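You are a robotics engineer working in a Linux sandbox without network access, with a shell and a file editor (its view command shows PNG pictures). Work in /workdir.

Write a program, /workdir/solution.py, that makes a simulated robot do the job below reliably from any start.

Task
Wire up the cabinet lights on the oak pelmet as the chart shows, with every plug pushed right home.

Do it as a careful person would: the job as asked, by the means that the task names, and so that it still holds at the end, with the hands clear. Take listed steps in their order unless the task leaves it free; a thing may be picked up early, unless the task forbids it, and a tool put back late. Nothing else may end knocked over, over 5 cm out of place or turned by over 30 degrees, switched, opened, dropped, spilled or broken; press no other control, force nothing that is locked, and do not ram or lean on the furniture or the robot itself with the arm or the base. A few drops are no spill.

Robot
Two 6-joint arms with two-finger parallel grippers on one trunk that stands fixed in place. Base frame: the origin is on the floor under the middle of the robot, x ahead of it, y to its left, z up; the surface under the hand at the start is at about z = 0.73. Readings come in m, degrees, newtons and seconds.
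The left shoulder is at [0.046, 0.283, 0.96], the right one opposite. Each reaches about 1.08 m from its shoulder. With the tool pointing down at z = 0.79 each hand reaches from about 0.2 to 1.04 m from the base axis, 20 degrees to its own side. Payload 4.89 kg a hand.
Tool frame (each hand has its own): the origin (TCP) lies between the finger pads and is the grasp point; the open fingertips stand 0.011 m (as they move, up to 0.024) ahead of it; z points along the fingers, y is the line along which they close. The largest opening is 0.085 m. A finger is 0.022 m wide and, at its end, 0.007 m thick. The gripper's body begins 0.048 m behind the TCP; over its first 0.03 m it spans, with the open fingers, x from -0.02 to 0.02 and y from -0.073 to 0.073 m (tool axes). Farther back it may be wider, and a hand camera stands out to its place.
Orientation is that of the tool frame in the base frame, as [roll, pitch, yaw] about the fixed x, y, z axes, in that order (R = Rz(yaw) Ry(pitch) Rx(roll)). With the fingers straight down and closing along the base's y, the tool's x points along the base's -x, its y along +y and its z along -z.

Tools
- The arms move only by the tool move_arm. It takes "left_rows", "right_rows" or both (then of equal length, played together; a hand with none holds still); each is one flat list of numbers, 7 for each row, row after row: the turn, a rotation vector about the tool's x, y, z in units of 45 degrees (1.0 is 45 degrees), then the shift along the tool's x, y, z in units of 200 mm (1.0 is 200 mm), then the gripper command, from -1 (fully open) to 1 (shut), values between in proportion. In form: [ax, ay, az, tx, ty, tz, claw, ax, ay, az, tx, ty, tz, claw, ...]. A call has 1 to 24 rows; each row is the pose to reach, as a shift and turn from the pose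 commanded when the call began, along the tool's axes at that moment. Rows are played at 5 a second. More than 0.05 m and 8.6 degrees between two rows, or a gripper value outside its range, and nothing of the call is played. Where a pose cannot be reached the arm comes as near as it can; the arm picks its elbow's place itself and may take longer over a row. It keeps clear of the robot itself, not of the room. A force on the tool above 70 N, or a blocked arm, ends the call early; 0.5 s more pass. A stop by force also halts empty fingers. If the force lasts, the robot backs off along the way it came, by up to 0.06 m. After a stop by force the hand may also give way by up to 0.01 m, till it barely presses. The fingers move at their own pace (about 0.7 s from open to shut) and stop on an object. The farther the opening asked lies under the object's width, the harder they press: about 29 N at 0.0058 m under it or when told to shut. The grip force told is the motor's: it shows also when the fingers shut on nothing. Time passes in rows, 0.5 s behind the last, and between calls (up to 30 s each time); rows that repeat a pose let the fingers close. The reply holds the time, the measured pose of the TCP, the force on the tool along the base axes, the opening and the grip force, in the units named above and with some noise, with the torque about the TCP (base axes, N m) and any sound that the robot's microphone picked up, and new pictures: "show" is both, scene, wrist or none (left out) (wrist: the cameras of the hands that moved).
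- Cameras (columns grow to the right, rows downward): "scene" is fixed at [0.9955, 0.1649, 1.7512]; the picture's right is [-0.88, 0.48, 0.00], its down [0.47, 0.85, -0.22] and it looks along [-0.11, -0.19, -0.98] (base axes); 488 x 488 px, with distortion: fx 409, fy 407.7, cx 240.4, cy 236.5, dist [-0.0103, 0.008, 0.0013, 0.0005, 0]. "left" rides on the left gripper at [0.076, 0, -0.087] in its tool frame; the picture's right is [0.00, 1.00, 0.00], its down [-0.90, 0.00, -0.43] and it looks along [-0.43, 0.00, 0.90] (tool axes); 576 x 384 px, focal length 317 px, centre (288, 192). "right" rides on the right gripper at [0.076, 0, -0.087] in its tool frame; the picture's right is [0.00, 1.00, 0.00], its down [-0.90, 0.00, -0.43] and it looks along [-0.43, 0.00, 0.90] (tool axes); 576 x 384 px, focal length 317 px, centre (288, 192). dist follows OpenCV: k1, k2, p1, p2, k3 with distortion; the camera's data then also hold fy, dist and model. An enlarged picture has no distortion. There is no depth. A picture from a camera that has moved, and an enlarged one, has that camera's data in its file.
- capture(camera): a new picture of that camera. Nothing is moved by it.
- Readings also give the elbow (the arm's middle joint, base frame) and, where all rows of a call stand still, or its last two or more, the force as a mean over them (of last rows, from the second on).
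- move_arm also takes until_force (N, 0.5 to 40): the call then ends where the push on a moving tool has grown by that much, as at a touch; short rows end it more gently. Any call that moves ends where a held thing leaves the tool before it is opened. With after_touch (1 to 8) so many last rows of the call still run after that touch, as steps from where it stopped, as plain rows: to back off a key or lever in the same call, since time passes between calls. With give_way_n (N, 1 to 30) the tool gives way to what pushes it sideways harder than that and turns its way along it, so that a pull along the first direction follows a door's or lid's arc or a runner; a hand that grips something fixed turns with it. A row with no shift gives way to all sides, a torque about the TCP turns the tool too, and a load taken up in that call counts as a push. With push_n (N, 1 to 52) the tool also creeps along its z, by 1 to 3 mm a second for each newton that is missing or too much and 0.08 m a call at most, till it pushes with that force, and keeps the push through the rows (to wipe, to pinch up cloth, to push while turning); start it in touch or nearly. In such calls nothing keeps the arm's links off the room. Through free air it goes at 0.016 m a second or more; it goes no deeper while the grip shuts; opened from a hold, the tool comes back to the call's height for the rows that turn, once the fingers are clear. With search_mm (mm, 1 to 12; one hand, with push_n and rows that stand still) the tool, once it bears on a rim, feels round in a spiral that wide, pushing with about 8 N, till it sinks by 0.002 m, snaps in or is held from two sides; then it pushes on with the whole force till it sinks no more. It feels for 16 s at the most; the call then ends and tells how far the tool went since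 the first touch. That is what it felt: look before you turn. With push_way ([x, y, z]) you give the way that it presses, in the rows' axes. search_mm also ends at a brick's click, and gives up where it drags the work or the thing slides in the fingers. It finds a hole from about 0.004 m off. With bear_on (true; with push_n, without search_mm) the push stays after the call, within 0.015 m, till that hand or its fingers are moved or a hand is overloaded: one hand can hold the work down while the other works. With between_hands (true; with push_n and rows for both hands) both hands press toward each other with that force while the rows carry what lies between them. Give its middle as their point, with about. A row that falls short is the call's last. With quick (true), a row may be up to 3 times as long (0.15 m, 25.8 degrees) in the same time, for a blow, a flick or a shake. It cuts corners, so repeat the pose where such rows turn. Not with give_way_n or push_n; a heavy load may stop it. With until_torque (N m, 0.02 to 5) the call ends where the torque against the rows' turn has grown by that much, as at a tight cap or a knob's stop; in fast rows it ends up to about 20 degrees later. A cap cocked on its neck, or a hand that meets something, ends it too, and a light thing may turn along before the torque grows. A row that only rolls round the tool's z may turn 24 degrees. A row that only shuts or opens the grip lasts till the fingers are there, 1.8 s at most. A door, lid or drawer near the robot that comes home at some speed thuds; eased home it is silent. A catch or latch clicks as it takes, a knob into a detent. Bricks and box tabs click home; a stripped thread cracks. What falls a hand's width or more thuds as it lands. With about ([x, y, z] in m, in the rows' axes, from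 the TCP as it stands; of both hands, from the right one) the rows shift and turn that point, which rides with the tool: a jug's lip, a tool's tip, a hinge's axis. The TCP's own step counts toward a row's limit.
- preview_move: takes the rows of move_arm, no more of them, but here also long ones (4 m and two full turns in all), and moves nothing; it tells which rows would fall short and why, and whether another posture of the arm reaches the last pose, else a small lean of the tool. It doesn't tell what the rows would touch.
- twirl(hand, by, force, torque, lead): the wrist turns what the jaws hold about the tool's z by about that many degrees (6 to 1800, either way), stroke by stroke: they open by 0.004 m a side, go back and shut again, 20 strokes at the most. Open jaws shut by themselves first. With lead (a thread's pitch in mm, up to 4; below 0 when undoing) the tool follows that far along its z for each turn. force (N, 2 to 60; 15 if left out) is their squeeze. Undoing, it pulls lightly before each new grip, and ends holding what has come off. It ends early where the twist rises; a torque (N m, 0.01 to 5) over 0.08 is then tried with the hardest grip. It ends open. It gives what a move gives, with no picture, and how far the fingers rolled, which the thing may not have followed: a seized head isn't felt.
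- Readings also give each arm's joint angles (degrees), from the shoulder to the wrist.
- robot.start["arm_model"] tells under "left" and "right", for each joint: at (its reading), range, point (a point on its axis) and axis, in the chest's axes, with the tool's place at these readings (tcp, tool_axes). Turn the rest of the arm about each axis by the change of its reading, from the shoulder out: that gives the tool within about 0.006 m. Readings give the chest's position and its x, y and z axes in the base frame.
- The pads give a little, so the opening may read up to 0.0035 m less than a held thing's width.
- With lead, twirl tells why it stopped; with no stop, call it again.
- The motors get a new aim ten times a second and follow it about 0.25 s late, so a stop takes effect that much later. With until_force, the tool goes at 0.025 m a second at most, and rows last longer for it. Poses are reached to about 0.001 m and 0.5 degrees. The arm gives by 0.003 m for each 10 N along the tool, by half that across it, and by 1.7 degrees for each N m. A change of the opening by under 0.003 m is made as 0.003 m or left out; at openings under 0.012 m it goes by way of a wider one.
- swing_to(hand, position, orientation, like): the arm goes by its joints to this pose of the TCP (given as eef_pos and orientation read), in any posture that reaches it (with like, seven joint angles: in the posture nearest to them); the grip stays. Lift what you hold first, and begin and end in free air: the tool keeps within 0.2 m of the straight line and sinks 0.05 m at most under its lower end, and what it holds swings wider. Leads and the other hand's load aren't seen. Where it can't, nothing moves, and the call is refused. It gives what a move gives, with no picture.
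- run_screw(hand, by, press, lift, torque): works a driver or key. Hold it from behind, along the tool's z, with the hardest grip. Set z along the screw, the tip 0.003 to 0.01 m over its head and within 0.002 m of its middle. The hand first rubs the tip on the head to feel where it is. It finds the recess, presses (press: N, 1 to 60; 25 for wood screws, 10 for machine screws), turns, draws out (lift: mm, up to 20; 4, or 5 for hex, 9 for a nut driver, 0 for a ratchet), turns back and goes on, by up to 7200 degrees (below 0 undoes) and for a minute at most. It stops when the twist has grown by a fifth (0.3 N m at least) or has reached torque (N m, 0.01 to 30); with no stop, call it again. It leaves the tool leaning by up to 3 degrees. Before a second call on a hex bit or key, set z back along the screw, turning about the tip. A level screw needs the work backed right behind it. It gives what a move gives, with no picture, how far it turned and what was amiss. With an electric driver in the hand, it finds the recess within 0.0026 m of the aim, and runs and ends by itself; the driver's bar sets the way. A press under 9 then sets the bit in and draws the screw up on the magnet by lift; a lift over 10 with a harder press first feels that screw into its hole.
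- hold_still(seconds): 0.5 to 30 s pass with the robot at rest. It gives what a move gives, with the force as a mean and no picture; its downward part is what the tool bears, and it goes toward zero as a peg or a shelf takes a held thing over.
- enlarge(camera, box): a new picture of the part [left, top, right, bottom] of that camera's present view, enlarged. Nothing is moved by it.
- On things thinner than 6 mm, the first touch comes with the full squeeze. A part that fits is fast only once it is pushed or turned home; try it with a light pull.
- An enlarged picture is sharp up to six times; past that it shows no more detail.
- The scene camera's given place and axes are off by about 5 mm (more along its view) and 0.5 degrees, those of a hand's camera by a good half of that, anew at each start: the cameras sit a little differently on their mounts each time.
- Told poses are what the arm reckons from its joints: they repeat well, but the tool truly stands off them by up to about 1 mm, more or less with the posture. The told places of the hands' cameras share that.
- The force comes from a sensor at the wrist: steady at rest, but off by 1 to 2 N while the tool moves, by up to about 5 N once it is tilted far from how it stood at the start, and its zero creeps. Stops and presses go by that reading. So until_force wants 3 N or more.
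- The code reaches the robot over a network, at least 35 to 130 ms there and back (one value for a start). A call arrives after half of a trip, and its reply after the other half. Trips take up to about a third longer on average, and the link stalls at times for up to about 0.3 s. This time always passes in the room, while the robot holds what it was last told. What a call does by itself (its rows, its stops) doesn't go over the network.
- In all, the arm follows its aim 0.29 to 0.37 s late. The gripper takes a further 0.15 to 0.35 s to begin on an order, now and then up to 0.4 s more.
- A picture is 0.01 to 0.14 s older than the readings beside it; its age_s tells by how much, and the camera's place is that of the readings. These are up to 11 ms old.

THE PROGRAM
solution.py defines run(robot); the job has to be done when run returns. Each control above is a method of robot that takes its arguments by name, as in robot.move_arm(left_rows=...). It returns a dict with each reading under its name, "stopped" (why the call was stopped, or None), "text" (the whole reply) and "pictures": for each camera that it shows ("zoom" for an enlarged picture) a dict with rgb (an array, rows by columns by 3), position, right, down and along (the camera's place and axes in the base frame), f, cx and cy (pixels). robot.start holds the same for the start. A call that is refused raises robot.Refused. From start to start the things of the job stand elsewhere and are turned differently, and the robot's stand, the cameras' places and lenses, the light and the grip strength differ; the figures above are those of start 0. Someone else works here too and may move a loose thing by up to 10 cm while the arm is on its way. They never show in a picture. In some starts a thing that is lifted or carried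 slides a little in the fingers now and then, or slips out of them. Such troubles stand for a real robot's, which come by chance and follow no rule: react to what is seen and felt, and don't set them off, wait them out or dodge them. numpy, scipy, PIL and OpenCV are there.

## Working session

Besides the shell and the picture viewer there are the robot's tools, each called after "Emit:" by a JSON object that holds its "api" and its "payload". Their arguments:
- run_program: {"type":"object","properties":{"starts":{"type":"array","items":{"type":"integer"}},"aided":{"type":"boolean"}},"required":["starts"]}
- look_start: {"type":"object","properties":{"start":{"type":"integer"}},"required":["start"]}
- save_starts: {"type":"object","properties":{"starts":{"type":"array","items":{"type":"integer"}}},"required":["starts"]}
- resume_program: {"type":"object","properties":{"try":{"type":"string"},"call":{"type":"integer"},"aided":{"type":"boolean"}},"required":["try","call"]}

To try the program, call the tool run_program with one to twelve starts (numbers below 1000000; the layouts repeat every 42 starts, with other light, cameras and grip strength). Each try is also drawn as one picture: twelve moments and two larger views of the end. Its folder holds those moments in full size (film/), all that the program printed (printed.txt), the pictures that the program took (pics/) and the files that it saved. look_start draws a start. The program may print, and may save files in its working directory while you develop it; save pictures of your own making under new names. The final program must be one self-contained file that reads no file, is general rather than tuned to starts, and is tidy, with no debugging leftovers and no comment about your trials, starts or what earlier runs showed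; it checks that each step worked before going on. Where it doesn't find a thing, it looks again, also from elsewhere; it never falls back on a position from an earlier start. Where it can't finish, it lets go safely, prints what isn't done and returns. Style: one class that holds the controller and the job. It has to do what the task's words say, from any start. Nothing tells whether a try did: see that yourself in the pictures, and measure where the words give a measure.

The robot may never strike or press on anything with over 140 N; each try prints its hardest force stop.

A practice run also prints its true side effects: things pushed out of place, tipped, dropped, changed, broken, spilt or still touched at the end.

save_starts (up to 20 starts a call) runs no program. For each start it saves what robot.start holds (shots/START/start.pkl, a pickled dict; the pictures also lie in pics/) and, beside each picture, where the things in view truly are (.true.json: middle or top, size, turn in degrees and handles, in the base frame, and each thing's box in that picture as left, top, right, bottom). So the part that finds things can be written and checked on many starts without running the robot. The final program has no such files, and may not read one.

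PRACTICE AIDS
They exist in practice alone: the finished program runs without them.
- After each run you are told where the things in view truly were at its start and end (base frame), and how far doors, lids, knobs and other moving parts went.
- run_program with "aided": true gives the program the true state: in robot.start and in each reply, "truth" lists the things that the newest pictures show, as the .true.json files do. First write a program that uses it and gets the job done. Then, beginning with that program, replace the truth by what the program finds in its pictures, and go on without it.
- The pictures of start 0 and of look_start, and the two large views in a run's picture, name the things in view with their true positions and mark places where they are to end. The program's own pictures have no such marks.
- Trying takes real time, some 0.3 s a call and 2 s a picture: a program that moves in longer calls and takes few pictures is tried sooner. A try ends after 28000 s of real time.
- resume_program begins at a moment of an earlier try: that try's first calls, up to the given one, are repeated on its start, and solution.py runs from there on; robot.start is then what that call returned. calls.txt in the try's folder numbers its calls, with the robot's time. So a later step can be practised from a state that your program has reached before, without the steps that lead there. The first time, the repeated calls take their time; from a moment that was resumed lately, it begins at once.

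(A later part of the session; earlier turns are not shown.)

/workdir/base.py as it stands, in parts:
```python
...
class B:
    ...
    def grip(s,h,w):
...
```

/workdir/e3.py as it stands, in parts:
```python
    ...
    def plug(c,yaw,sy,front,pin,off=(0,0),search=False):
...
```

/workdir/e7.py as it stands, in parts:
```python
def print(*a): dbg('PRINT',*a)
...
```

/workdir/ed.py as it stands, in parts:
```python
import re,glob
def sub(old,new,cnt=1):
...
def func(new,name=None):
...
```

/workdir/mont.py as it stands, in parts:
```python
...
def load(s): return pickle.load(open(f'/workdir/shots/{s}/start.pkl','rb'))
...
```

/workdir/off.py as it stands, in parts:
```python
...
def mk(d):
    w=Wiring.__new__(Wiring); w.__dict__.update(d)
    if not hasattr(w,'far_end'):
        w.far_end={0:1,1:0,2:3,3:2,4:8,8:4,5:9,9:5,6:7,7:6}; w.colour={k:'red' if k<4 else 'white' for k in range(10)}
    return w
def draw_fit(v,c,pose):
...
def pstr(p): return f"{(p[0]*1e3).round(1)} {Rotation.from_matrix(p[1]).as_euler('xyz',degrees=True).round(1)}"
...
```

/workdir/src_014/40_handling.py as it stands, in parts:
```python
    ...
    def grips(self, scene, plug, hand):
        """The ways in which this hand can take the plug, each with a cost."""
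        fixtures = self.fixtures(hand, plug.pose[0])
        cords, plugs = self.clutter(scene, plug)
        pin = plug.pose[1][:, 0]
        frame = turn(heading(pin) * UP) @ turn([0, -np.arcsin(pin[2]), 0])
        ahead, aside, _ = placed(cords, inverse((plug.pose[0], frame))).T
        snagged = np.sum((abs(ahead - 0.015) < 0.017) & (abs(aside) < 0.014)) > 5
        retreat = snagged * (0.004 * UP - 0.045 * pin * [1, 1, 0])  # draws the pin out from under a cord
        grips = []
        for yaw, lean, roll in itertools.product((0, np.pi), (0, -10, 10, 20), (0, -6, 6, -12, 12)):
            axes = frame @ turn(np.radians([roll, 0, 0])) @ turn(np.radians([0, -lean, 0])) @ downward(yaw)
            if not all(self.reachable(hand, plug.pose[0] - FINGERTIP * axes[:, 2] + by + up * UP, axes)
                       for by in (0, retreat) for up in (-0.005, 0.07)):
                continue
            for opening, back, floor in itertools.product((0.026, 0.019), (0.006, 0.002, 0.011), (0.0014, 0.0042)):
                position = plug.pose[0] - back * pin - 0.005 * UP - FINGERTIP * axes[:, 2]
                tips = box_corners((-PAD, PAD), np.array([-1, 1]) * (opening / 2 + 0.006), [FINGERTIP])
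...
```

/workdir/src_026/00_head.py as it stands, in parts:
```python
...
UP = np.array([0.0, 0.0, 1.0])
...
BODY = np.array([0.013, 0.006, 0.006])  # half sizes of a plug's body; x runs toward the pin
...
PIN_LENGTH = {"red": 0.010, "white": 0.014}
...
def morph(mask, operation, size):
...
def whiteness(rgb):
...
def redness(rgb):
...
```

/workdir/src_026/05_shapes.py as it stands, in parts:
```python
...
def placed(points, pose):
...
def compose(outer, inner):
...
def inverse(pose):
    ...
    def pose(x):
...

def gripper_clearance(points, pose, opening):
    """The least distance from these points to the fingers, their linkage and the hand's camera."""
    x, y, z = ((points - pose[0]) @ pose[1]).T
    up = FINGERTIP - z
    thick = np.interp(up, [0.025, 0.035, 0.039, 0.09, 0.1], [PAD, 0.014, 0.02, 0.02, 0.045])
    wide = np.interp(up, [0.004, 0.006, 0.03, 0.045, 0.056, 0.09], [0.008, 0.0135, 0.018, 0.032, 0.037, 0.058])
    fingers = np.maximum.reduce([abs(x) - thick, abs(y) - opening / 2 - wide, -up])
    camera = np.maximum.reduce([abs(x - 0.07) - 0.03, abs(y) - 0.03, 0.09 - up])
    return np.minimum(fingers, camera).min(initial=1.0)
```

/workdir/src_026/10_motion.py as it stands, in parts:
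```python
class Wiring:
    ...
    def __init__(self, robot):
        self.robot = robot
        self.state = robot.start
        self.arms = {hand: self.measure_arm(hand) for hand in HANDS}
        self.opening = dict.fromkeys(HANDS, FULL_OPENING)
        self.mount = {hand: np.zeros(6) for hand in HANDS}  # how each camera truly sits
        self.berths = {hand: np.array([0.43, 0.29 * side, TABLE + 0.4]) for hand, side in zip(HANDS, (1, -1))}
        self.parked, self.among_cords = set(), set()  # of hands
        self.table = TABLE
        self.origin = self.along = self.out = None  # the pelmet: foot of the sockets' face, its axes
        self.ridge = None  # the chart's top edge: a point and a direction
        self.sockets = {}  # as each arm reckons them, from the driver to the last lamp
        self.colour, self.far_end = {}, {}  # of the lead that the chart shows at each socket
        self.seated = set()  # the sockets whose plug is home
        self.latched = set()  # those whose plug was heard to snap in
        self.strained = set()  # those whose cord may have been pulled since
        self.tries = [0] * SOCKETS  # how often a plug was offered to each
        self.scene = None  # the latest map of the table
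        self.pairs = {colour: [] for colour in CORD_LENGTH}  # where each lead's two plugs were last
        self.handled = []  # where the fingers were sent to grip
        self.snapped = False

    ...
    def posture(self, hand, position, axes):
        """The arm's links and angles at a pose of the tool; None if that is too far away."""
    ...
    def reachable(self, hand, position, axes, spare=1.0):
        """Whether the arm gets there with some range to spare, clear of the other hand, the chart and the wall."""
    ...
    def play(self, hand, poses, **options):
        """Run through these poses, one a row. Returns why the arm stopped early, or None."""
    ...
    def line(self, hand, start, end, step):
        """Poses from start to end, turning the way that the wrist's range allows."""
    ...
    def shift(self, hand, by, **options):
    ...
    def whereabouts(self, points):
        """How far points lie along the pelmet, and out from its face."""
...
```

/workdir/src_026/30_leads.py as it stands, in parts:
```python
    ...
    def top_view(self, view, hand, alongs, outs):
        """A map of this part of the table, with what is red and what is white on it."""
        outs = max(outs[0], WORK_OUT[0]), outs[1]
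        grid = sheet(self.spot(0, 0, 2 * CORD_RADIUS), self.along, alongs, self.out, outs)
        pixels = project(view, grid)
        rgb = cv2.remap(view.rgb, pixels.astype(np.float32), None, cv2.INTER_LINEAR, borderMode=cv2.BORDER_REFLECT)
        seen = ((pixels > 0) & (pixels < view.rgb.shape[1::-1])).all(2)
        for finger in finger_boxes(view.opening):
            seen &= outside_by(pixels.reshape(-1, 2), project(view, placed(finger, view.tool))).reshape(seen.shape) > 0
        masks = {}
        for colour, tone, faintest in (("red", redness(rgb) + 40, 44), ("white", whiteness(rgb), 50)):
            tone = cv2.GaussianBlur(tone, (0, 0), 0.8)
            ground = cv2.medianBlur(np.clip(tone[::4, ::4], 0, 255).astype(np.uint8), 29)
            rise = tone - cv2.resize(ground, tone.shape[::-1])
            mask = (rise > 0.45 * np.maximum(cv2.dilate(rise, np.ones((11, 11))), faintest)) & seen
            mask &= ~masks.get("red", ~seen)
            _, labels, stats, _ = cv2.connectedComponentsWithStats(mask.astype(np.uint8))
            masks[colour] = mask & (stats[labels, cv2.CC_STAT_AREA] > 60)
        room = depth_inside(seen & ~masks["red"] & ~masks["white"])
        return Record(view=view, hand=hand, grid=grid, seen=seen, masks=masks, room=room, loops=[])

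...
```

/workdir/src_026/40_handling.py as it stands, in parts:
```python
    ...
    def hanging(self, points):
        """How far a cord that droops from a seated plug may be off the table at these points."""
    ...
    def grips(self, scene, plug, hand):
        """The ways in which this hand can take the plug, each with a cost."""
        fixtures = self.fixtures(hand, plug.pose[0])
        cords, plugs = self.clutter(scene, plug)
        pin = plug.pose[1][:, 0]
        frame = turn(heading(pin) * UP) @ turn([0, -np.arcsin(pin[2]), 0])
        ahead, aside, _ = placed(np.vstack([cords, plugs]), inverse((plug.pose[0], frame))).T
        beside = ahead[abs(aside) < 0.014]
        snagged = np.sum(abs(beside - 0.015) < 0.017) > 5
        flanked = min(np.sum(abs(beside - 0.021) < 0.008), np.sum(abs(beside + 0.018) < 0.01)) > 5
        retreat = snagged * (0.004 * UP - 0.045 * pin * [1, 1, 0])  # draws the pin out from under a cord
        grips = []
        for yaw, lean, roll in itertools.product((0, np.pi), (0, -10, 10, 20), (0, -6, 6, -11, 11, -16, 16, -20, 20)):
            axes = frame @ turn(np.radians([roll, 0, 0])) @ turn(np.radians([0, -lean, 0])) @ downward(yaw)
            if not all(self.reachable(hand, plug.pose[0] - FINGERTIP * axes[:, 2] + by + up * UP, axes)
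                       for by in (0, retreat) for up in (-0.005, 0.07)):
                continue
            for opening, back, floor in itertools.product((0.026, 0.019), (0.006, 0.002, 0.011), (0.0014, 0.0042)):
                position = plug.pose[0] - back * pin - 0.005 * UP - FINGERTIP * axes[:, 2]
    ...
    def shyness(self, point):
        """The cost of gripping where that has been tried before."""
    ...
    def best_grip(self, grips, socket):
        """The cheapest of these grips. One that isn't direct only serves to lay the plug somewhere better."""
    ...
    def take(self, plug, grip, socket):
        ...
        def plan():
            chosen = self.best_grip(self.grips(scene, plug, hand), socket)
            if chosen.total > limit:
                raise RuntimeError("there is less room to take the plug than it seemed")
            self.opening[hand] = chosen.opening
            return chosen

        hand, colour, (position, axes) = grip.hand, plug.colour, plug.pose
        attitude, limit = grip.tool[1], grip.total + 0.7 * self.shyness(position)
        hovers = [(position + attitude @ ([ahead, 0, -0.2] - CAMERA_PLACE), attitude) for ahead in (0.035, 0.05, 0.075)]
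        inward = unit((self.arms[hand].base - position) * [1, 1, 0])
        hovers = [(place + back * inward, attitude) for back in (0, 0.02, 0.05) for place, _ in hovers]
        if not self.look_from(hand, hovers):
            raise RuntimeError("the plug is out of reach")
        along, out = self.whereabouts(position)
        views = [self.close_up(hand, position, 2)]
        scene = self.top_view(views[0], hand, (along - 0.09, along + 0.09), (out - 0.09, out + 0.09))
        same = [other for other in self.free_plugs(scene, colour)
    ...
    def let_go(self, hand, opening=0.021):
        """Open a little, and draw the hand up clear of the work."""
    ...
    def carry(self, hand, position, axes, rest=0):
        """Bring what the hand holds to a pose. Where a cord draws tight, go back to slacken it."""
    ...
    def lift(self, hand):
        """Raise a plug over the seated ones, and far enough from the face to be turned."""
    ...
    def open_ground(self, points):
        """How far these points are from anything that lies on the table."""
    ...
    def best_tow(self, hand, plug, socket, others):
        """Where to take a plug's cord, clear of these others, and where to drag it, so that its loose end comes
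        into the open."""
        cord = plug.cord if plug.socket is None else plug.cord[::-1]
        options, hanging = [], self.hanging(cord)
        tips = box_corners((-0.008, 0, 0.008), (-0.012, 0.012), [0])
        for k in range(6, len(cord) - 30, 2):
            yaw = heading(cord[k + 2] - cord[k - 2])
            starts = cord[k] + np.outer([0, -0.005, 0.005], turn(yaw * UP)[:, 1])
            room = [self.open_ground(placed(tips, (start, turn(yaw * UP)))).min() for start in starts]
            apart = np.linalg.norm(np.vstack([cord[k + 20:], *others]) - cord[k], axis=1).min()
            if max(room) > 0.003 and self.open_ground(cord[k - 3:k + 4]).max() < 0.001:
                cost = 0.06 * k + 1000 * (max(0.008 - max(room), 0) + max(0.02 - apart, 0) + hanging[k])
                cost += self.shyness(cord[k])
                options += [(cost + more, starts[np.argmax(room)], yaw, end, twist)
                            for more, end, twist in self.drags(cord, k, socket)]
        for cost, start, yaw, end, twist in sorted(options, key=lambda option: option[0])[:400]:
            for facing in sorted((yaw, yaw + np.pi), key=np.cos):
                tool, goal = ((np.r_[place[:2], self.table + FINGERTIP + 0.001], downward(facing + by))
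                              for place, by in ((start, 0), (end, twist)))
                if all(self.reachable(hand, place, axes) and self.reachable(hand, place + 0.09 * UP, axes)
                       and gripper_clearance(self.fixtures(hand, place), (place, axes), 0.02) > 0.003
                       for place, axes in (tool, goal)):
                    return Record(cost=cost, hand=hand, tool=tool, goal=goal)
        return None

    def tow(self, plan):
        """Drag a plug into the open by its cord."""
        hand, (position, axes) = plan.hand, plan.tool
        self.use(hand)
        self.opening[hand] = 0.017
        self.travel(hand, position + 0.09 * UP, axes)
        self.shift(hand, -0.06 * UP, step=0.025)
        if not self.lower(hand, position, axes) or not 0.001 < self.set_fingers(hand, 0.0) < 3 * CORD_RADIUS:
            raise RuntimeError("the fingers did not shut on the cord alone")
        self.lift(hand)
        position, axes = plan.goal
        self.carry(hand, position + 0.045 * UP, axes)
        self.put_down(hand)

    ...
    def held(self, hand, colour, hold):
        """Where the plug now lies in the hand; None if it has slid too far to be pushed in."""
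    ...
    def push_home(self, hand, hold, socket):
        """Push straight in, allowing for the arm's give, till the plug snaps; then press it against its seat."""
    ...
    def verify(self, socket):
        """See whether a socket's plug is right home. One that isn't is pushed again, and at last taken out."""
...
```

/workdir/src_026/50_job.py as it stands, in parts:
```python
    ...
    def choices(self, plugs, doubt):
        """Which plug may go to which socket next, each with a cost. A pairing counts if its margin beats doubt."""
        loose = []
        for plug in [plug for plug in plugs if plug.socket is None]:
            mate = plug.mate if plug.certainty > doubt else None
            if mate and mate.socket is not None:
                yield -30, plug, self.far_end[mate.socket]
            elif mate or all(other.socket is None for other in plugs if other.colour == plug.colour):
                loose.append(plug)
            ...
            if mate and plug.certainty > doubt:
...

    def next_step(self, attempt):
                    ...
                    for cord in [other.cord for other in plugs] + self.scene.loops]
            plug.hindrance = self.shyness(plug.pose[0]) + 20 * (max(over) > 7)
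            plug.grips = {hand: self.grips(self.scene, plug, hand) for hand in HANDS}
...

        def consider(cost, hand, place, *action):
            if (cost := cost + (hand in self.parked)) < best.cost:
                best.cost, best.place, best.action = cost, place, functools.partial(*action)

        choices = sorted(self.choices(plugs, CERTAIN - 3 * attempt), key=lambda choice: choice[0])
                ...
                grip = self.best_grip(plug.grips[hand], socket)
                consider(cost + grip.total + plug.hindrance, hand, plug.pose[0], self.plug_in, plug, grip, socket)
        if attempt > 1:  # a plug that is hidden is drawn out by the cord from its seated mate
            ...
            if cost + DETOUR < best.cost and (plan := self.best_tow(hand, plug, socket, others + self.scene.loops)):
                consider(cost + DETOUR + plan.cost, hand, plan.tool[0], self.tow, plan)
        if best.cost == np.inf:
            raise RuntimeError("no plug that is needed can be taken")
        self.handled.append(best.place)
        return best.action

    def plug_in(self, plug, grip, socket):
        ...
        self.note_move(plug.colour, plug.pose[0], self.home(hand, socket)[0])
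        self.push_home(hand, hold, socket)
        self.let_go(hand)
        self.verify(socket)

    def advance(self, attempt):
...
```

```bash
cd /workdir && cat > p.py <<'EOF'
from ed import *
sub('''        for colour, tone, faintest in (("red", redness(rgb) + 40, 44), ("white", whiteness(rgb), 50)):''',
    '''        for colour, tone, faintest, gap in (("red", redness(rgb) + 40, 20, 9), ("white", whiteness(rgb), 22.5, 1)):''')
sub('''            mask = (rise > 0.45 * np.maximum(cv2.dilate(rise, np.ones((11, 11))), faintest)) & seen
            mask &= ~masks.get("red", ~seen)
''','''            mask = rise > np.maximum(0.45 * cv2.dilate(rise, np.ones((11, 11))), faintest)
            mask = morph(mask, cv2.MORPH_CLOSE, gap) & (rise > faintest) & seen & ~masks.get("red", ~seen)
''')
sub('''        self.handled = []  # where the fingers were sent to grip
''','''        self.taken_at, self.towed_at = [], []  # where the fingers were sent since the last plug went in
''')
func('','shyness')
sub('''def gripper_clearance(''','''def shyness(point, tried):
    """The cost of gripping where that has been tried before."""
    return sum(np.interp(np.linalg.norm((place - point)[:2]), [0.01, 0.04], [7, 0]) for place in tried)


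def gripper_clearance(''')
sub('''        attitude, limit = grip.tool[1], grip.total + 0.7 * self.shyness(position)
''','''        self.taken_at.append(position)
        attitude, limit = grip.tool[1], grip.total + 1.3 * shyness(position, self.taken_at)
''')
sub('''        hand, (position, axes) = plan.hand, plan.tool
''','''        hand, (position, axes) = plan.hand, plan.tool
        self.towed_at.append(position)
''')
sub('self.shyness(plug.pose[0])','shyness(plug.pose[0], self.taken_at)')
sub('''        def consider(cost, hand, place, *action):
            if (cost := cost + (hand in self.parked)) < best.cost:
                best.cost, best.place, best.action = cost, place, functools.partial(*action)
''','''        def consider(cost, hand, *action):
            if (cost := cost + (hand in self.parked)) < best.cost:
                best.cost, best.action = cost, functools.partial(*action)
''')
sub('hand, plug.pose[0], self.plug_in','hand, self.plug_in')
sub('hand, plan.tool[0], self.tow','hand, self.tow')
sub('''        self.handled.append(best.place)
''','')
sub('''        self.push_home(hand, hold, socket)
        self.let_go(hand)
        self.verify(socket)
''','''        self.taken_at, self.towed_at = [], []
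        self.push_home(hand, hold, socket)
        self.let_go(hand)
        self.verify(socket)
''')
sub('''        beside = ahead[abs(aside) < 0.014]
        snagged = np.sum(abs(beside - 0.015) < 0.017) > 5
        flanked = min(np.sum(abs(beside - 0.021) < 0.008), np.sum(abs(beside + 0.018) < 0.01)) > 5
''','''        snagged = np.sum((abs(ahead - 0.015) < 0.017) & (abs(aside) < 0.014)) > 5
        flanked = all(np.sum((abs(ahead - end) < 0.009) & (abs(aside) < 0.011)) > 3 for end in (0.021, -0.018))
''')
sub('yield -30, plug','yield -45, plug')
sub('''        options, hanging = [], self.hanging(cord)
''','''        options, mingled = [], 0
''')
sub('''            if max(room) > 0.003 and self.open_ground(cord[k - 3:k + 4]).max() < 0.001:
                cost = 0.06 * k + 1000 * (max(0.008 - max(room), 0) + max(0.02 - apart, 0) + hanging[k])
                cost += self.shyness(cord[k])
''','''            mingled += apart < 0.005  # past such places the cord may have been mistaken for another
            if max(room) > 0.003 and self.open_ground(cord[k - 3:k + 4]).max() < 0.001:
                cost = 1000 * (max(0.008 - max(room), 0) + max(0.02 + 0.3 * self.hanging(cord[[k]])[0] - apart, 0))
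                cost += 0.06 * k + mingled + 1.5 * shyness(cord[k], self.towed_at)
''')
func('''
    def enter(self, hand, gripped, socket):
        """Carry the plug to the socket and feel its pin into the hole. Returns its pose in the hand, or None."""
        position, axes = compose(self.home(hand, socket), inverse(gripped))
        self.lift(hand)
        for _ in range(2):
            self.carry(hand, position + 0.045 * self.out + 0.025 * UP, axes, rest=2)
            hold = self.held(hand, self.colour[socket], gripped)
            if hold is None or self.feel_in(hand, hold, socket):
                return hold
            self.shift(hand, 0.035 * self.out, step=0.006)
        return None

    def feel_in(self, hand, hold, socket):
        """Set the pin before the socket and feel for the hole. Returns whether it went in."""
        pin, home = PIN_LENGTH[self.colour[socket]], self.home(hand, socket)
        position, axes = compose(home, inverse(hold))
        before = position + (pin + 0.003) * self.out
        self.carry(hand, before + 0.004 * self.out + 0.022 * UP, axes)
        self.carry(hand, before, axes, rest=1)
        self.snapped = False
        self.latched.discard(socket)
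        self.tries[socket] += 1
        width = min(2 + 2 * self.tries[socket], 10)
        self.play(hand, [self.pose(hand)] * 3, push_n=16, search_mm=width, push_way=hold[1][:, 0].tolist(),
                  about=placed(np.array([BODY[0] + pin, 0, 0]), hold).tolist())
        depth, aside, above = compose(inverse(home), compose(self.pose(hand), hold))[0] + [pin, 0, 0]
        return self.snapped or (depth > 0.003 and np.hypot(aside, above) < 0.0006 * width)
''')
EOF
python p.py; sed -i 's/^    return w$/    w.taken_at=[]; w.towed_at=[]; return w/' off.py; cat > t2.py <<'EOF'
from off import *
K,d=pickle.load(open('runs/026_start265/log.pkl','rb')); w=mk(d); w.seated={2,3,4,8}
_,views,c,g,_,_,r=K[40]; v=views[0]; a,o=w.whereabouts(r[0][0]); sc=w.top_view(v,'right',(a-.09,a+.09),(o-.09,o+.09))
g=w.best_grip(w.grips(sc,Record(pose=r[0],colour=c),'right'),6); print(pstr(v.tool),pstr(g.tool),g.total)
for p in w.line('right',v.tool,(g.tool[0]+.07*UP,g.tool[1]),.025)[::2]:
    q=w.posture('right',*p); print(pstr(p),w.reachable('right',*p,spare=0),np.degrees([q.bend,q.twist]).round())
EOF
python t2.py; python pl.py 026_start264 8 10 11 13 026_start256 1 2 3 026_start265 3 11 13 022_start212 8 022_start214 10
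```

```text
[658.6 241.2 848.8] [ 179.8    0.  -135.3] [636.3 214.9 755.1] [180.    0.1  48.2] 2.399552589268026
[657.7 240.1 847.8] [ 179.8   -0.  -142.7] True [29. -2.]
[655.8 237.9 845.8] [ 179.8   -0.1 -157.4] False [ 31. -16.]
[654.  235.7 843.9] [ 179.9   -0.1 -172.1] False [ 32. -31.]
[652.1 233.5 841.9] [179.9  -0.1 173.2] False [ 34. -46.]
[650.2 231.3 839.9] [180.   -0.1 158.5] False [ 35. -60.]
[648.4 229.1 837.9] [-180.    -0.1  143.8] False [ 37. -75.]
[646.5 227.  836. ] [-179.9   -0.1  129.1] False [ 38. -90.]
[644.7 224.8 834. ] [-179.9   -0.   114.4] True [  39. -105.]
[642.8 222.6 832. ] [-179.9   -0.    99.7] True [  41. -119.]
[641.  220.4 830. ] [-179.9    0.    85. ] True [  42. -134.]
[639.1 218.2 828. ] [-179.9    0.1   70.3] True [  43. -149.]
[637.3 216.  826.1] [-180.     0.1   55.6] True [  44. -163.]
026_start264 8 take 4.8 True 2.1s
026_start264 10 tow 16.6 2.0s
026_start264 11 tow 4.1 3.0s
026_start264 13 tow 0.7 2.6s
026_start256 1 take 14.6 True 7.0s
026_start256 2 tow 5.7 6.7s
026_start256 3 tow 11.9 8.2s
026_start265 3 tow 5.2 6.6s
026_start265 11 take 0.3 True 4.4s
026_start265 13 no plug that is needed can be taken
022_start212 8 tow 18.2 4.7s
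022_start214 10 tow 13.0 5.4s
```

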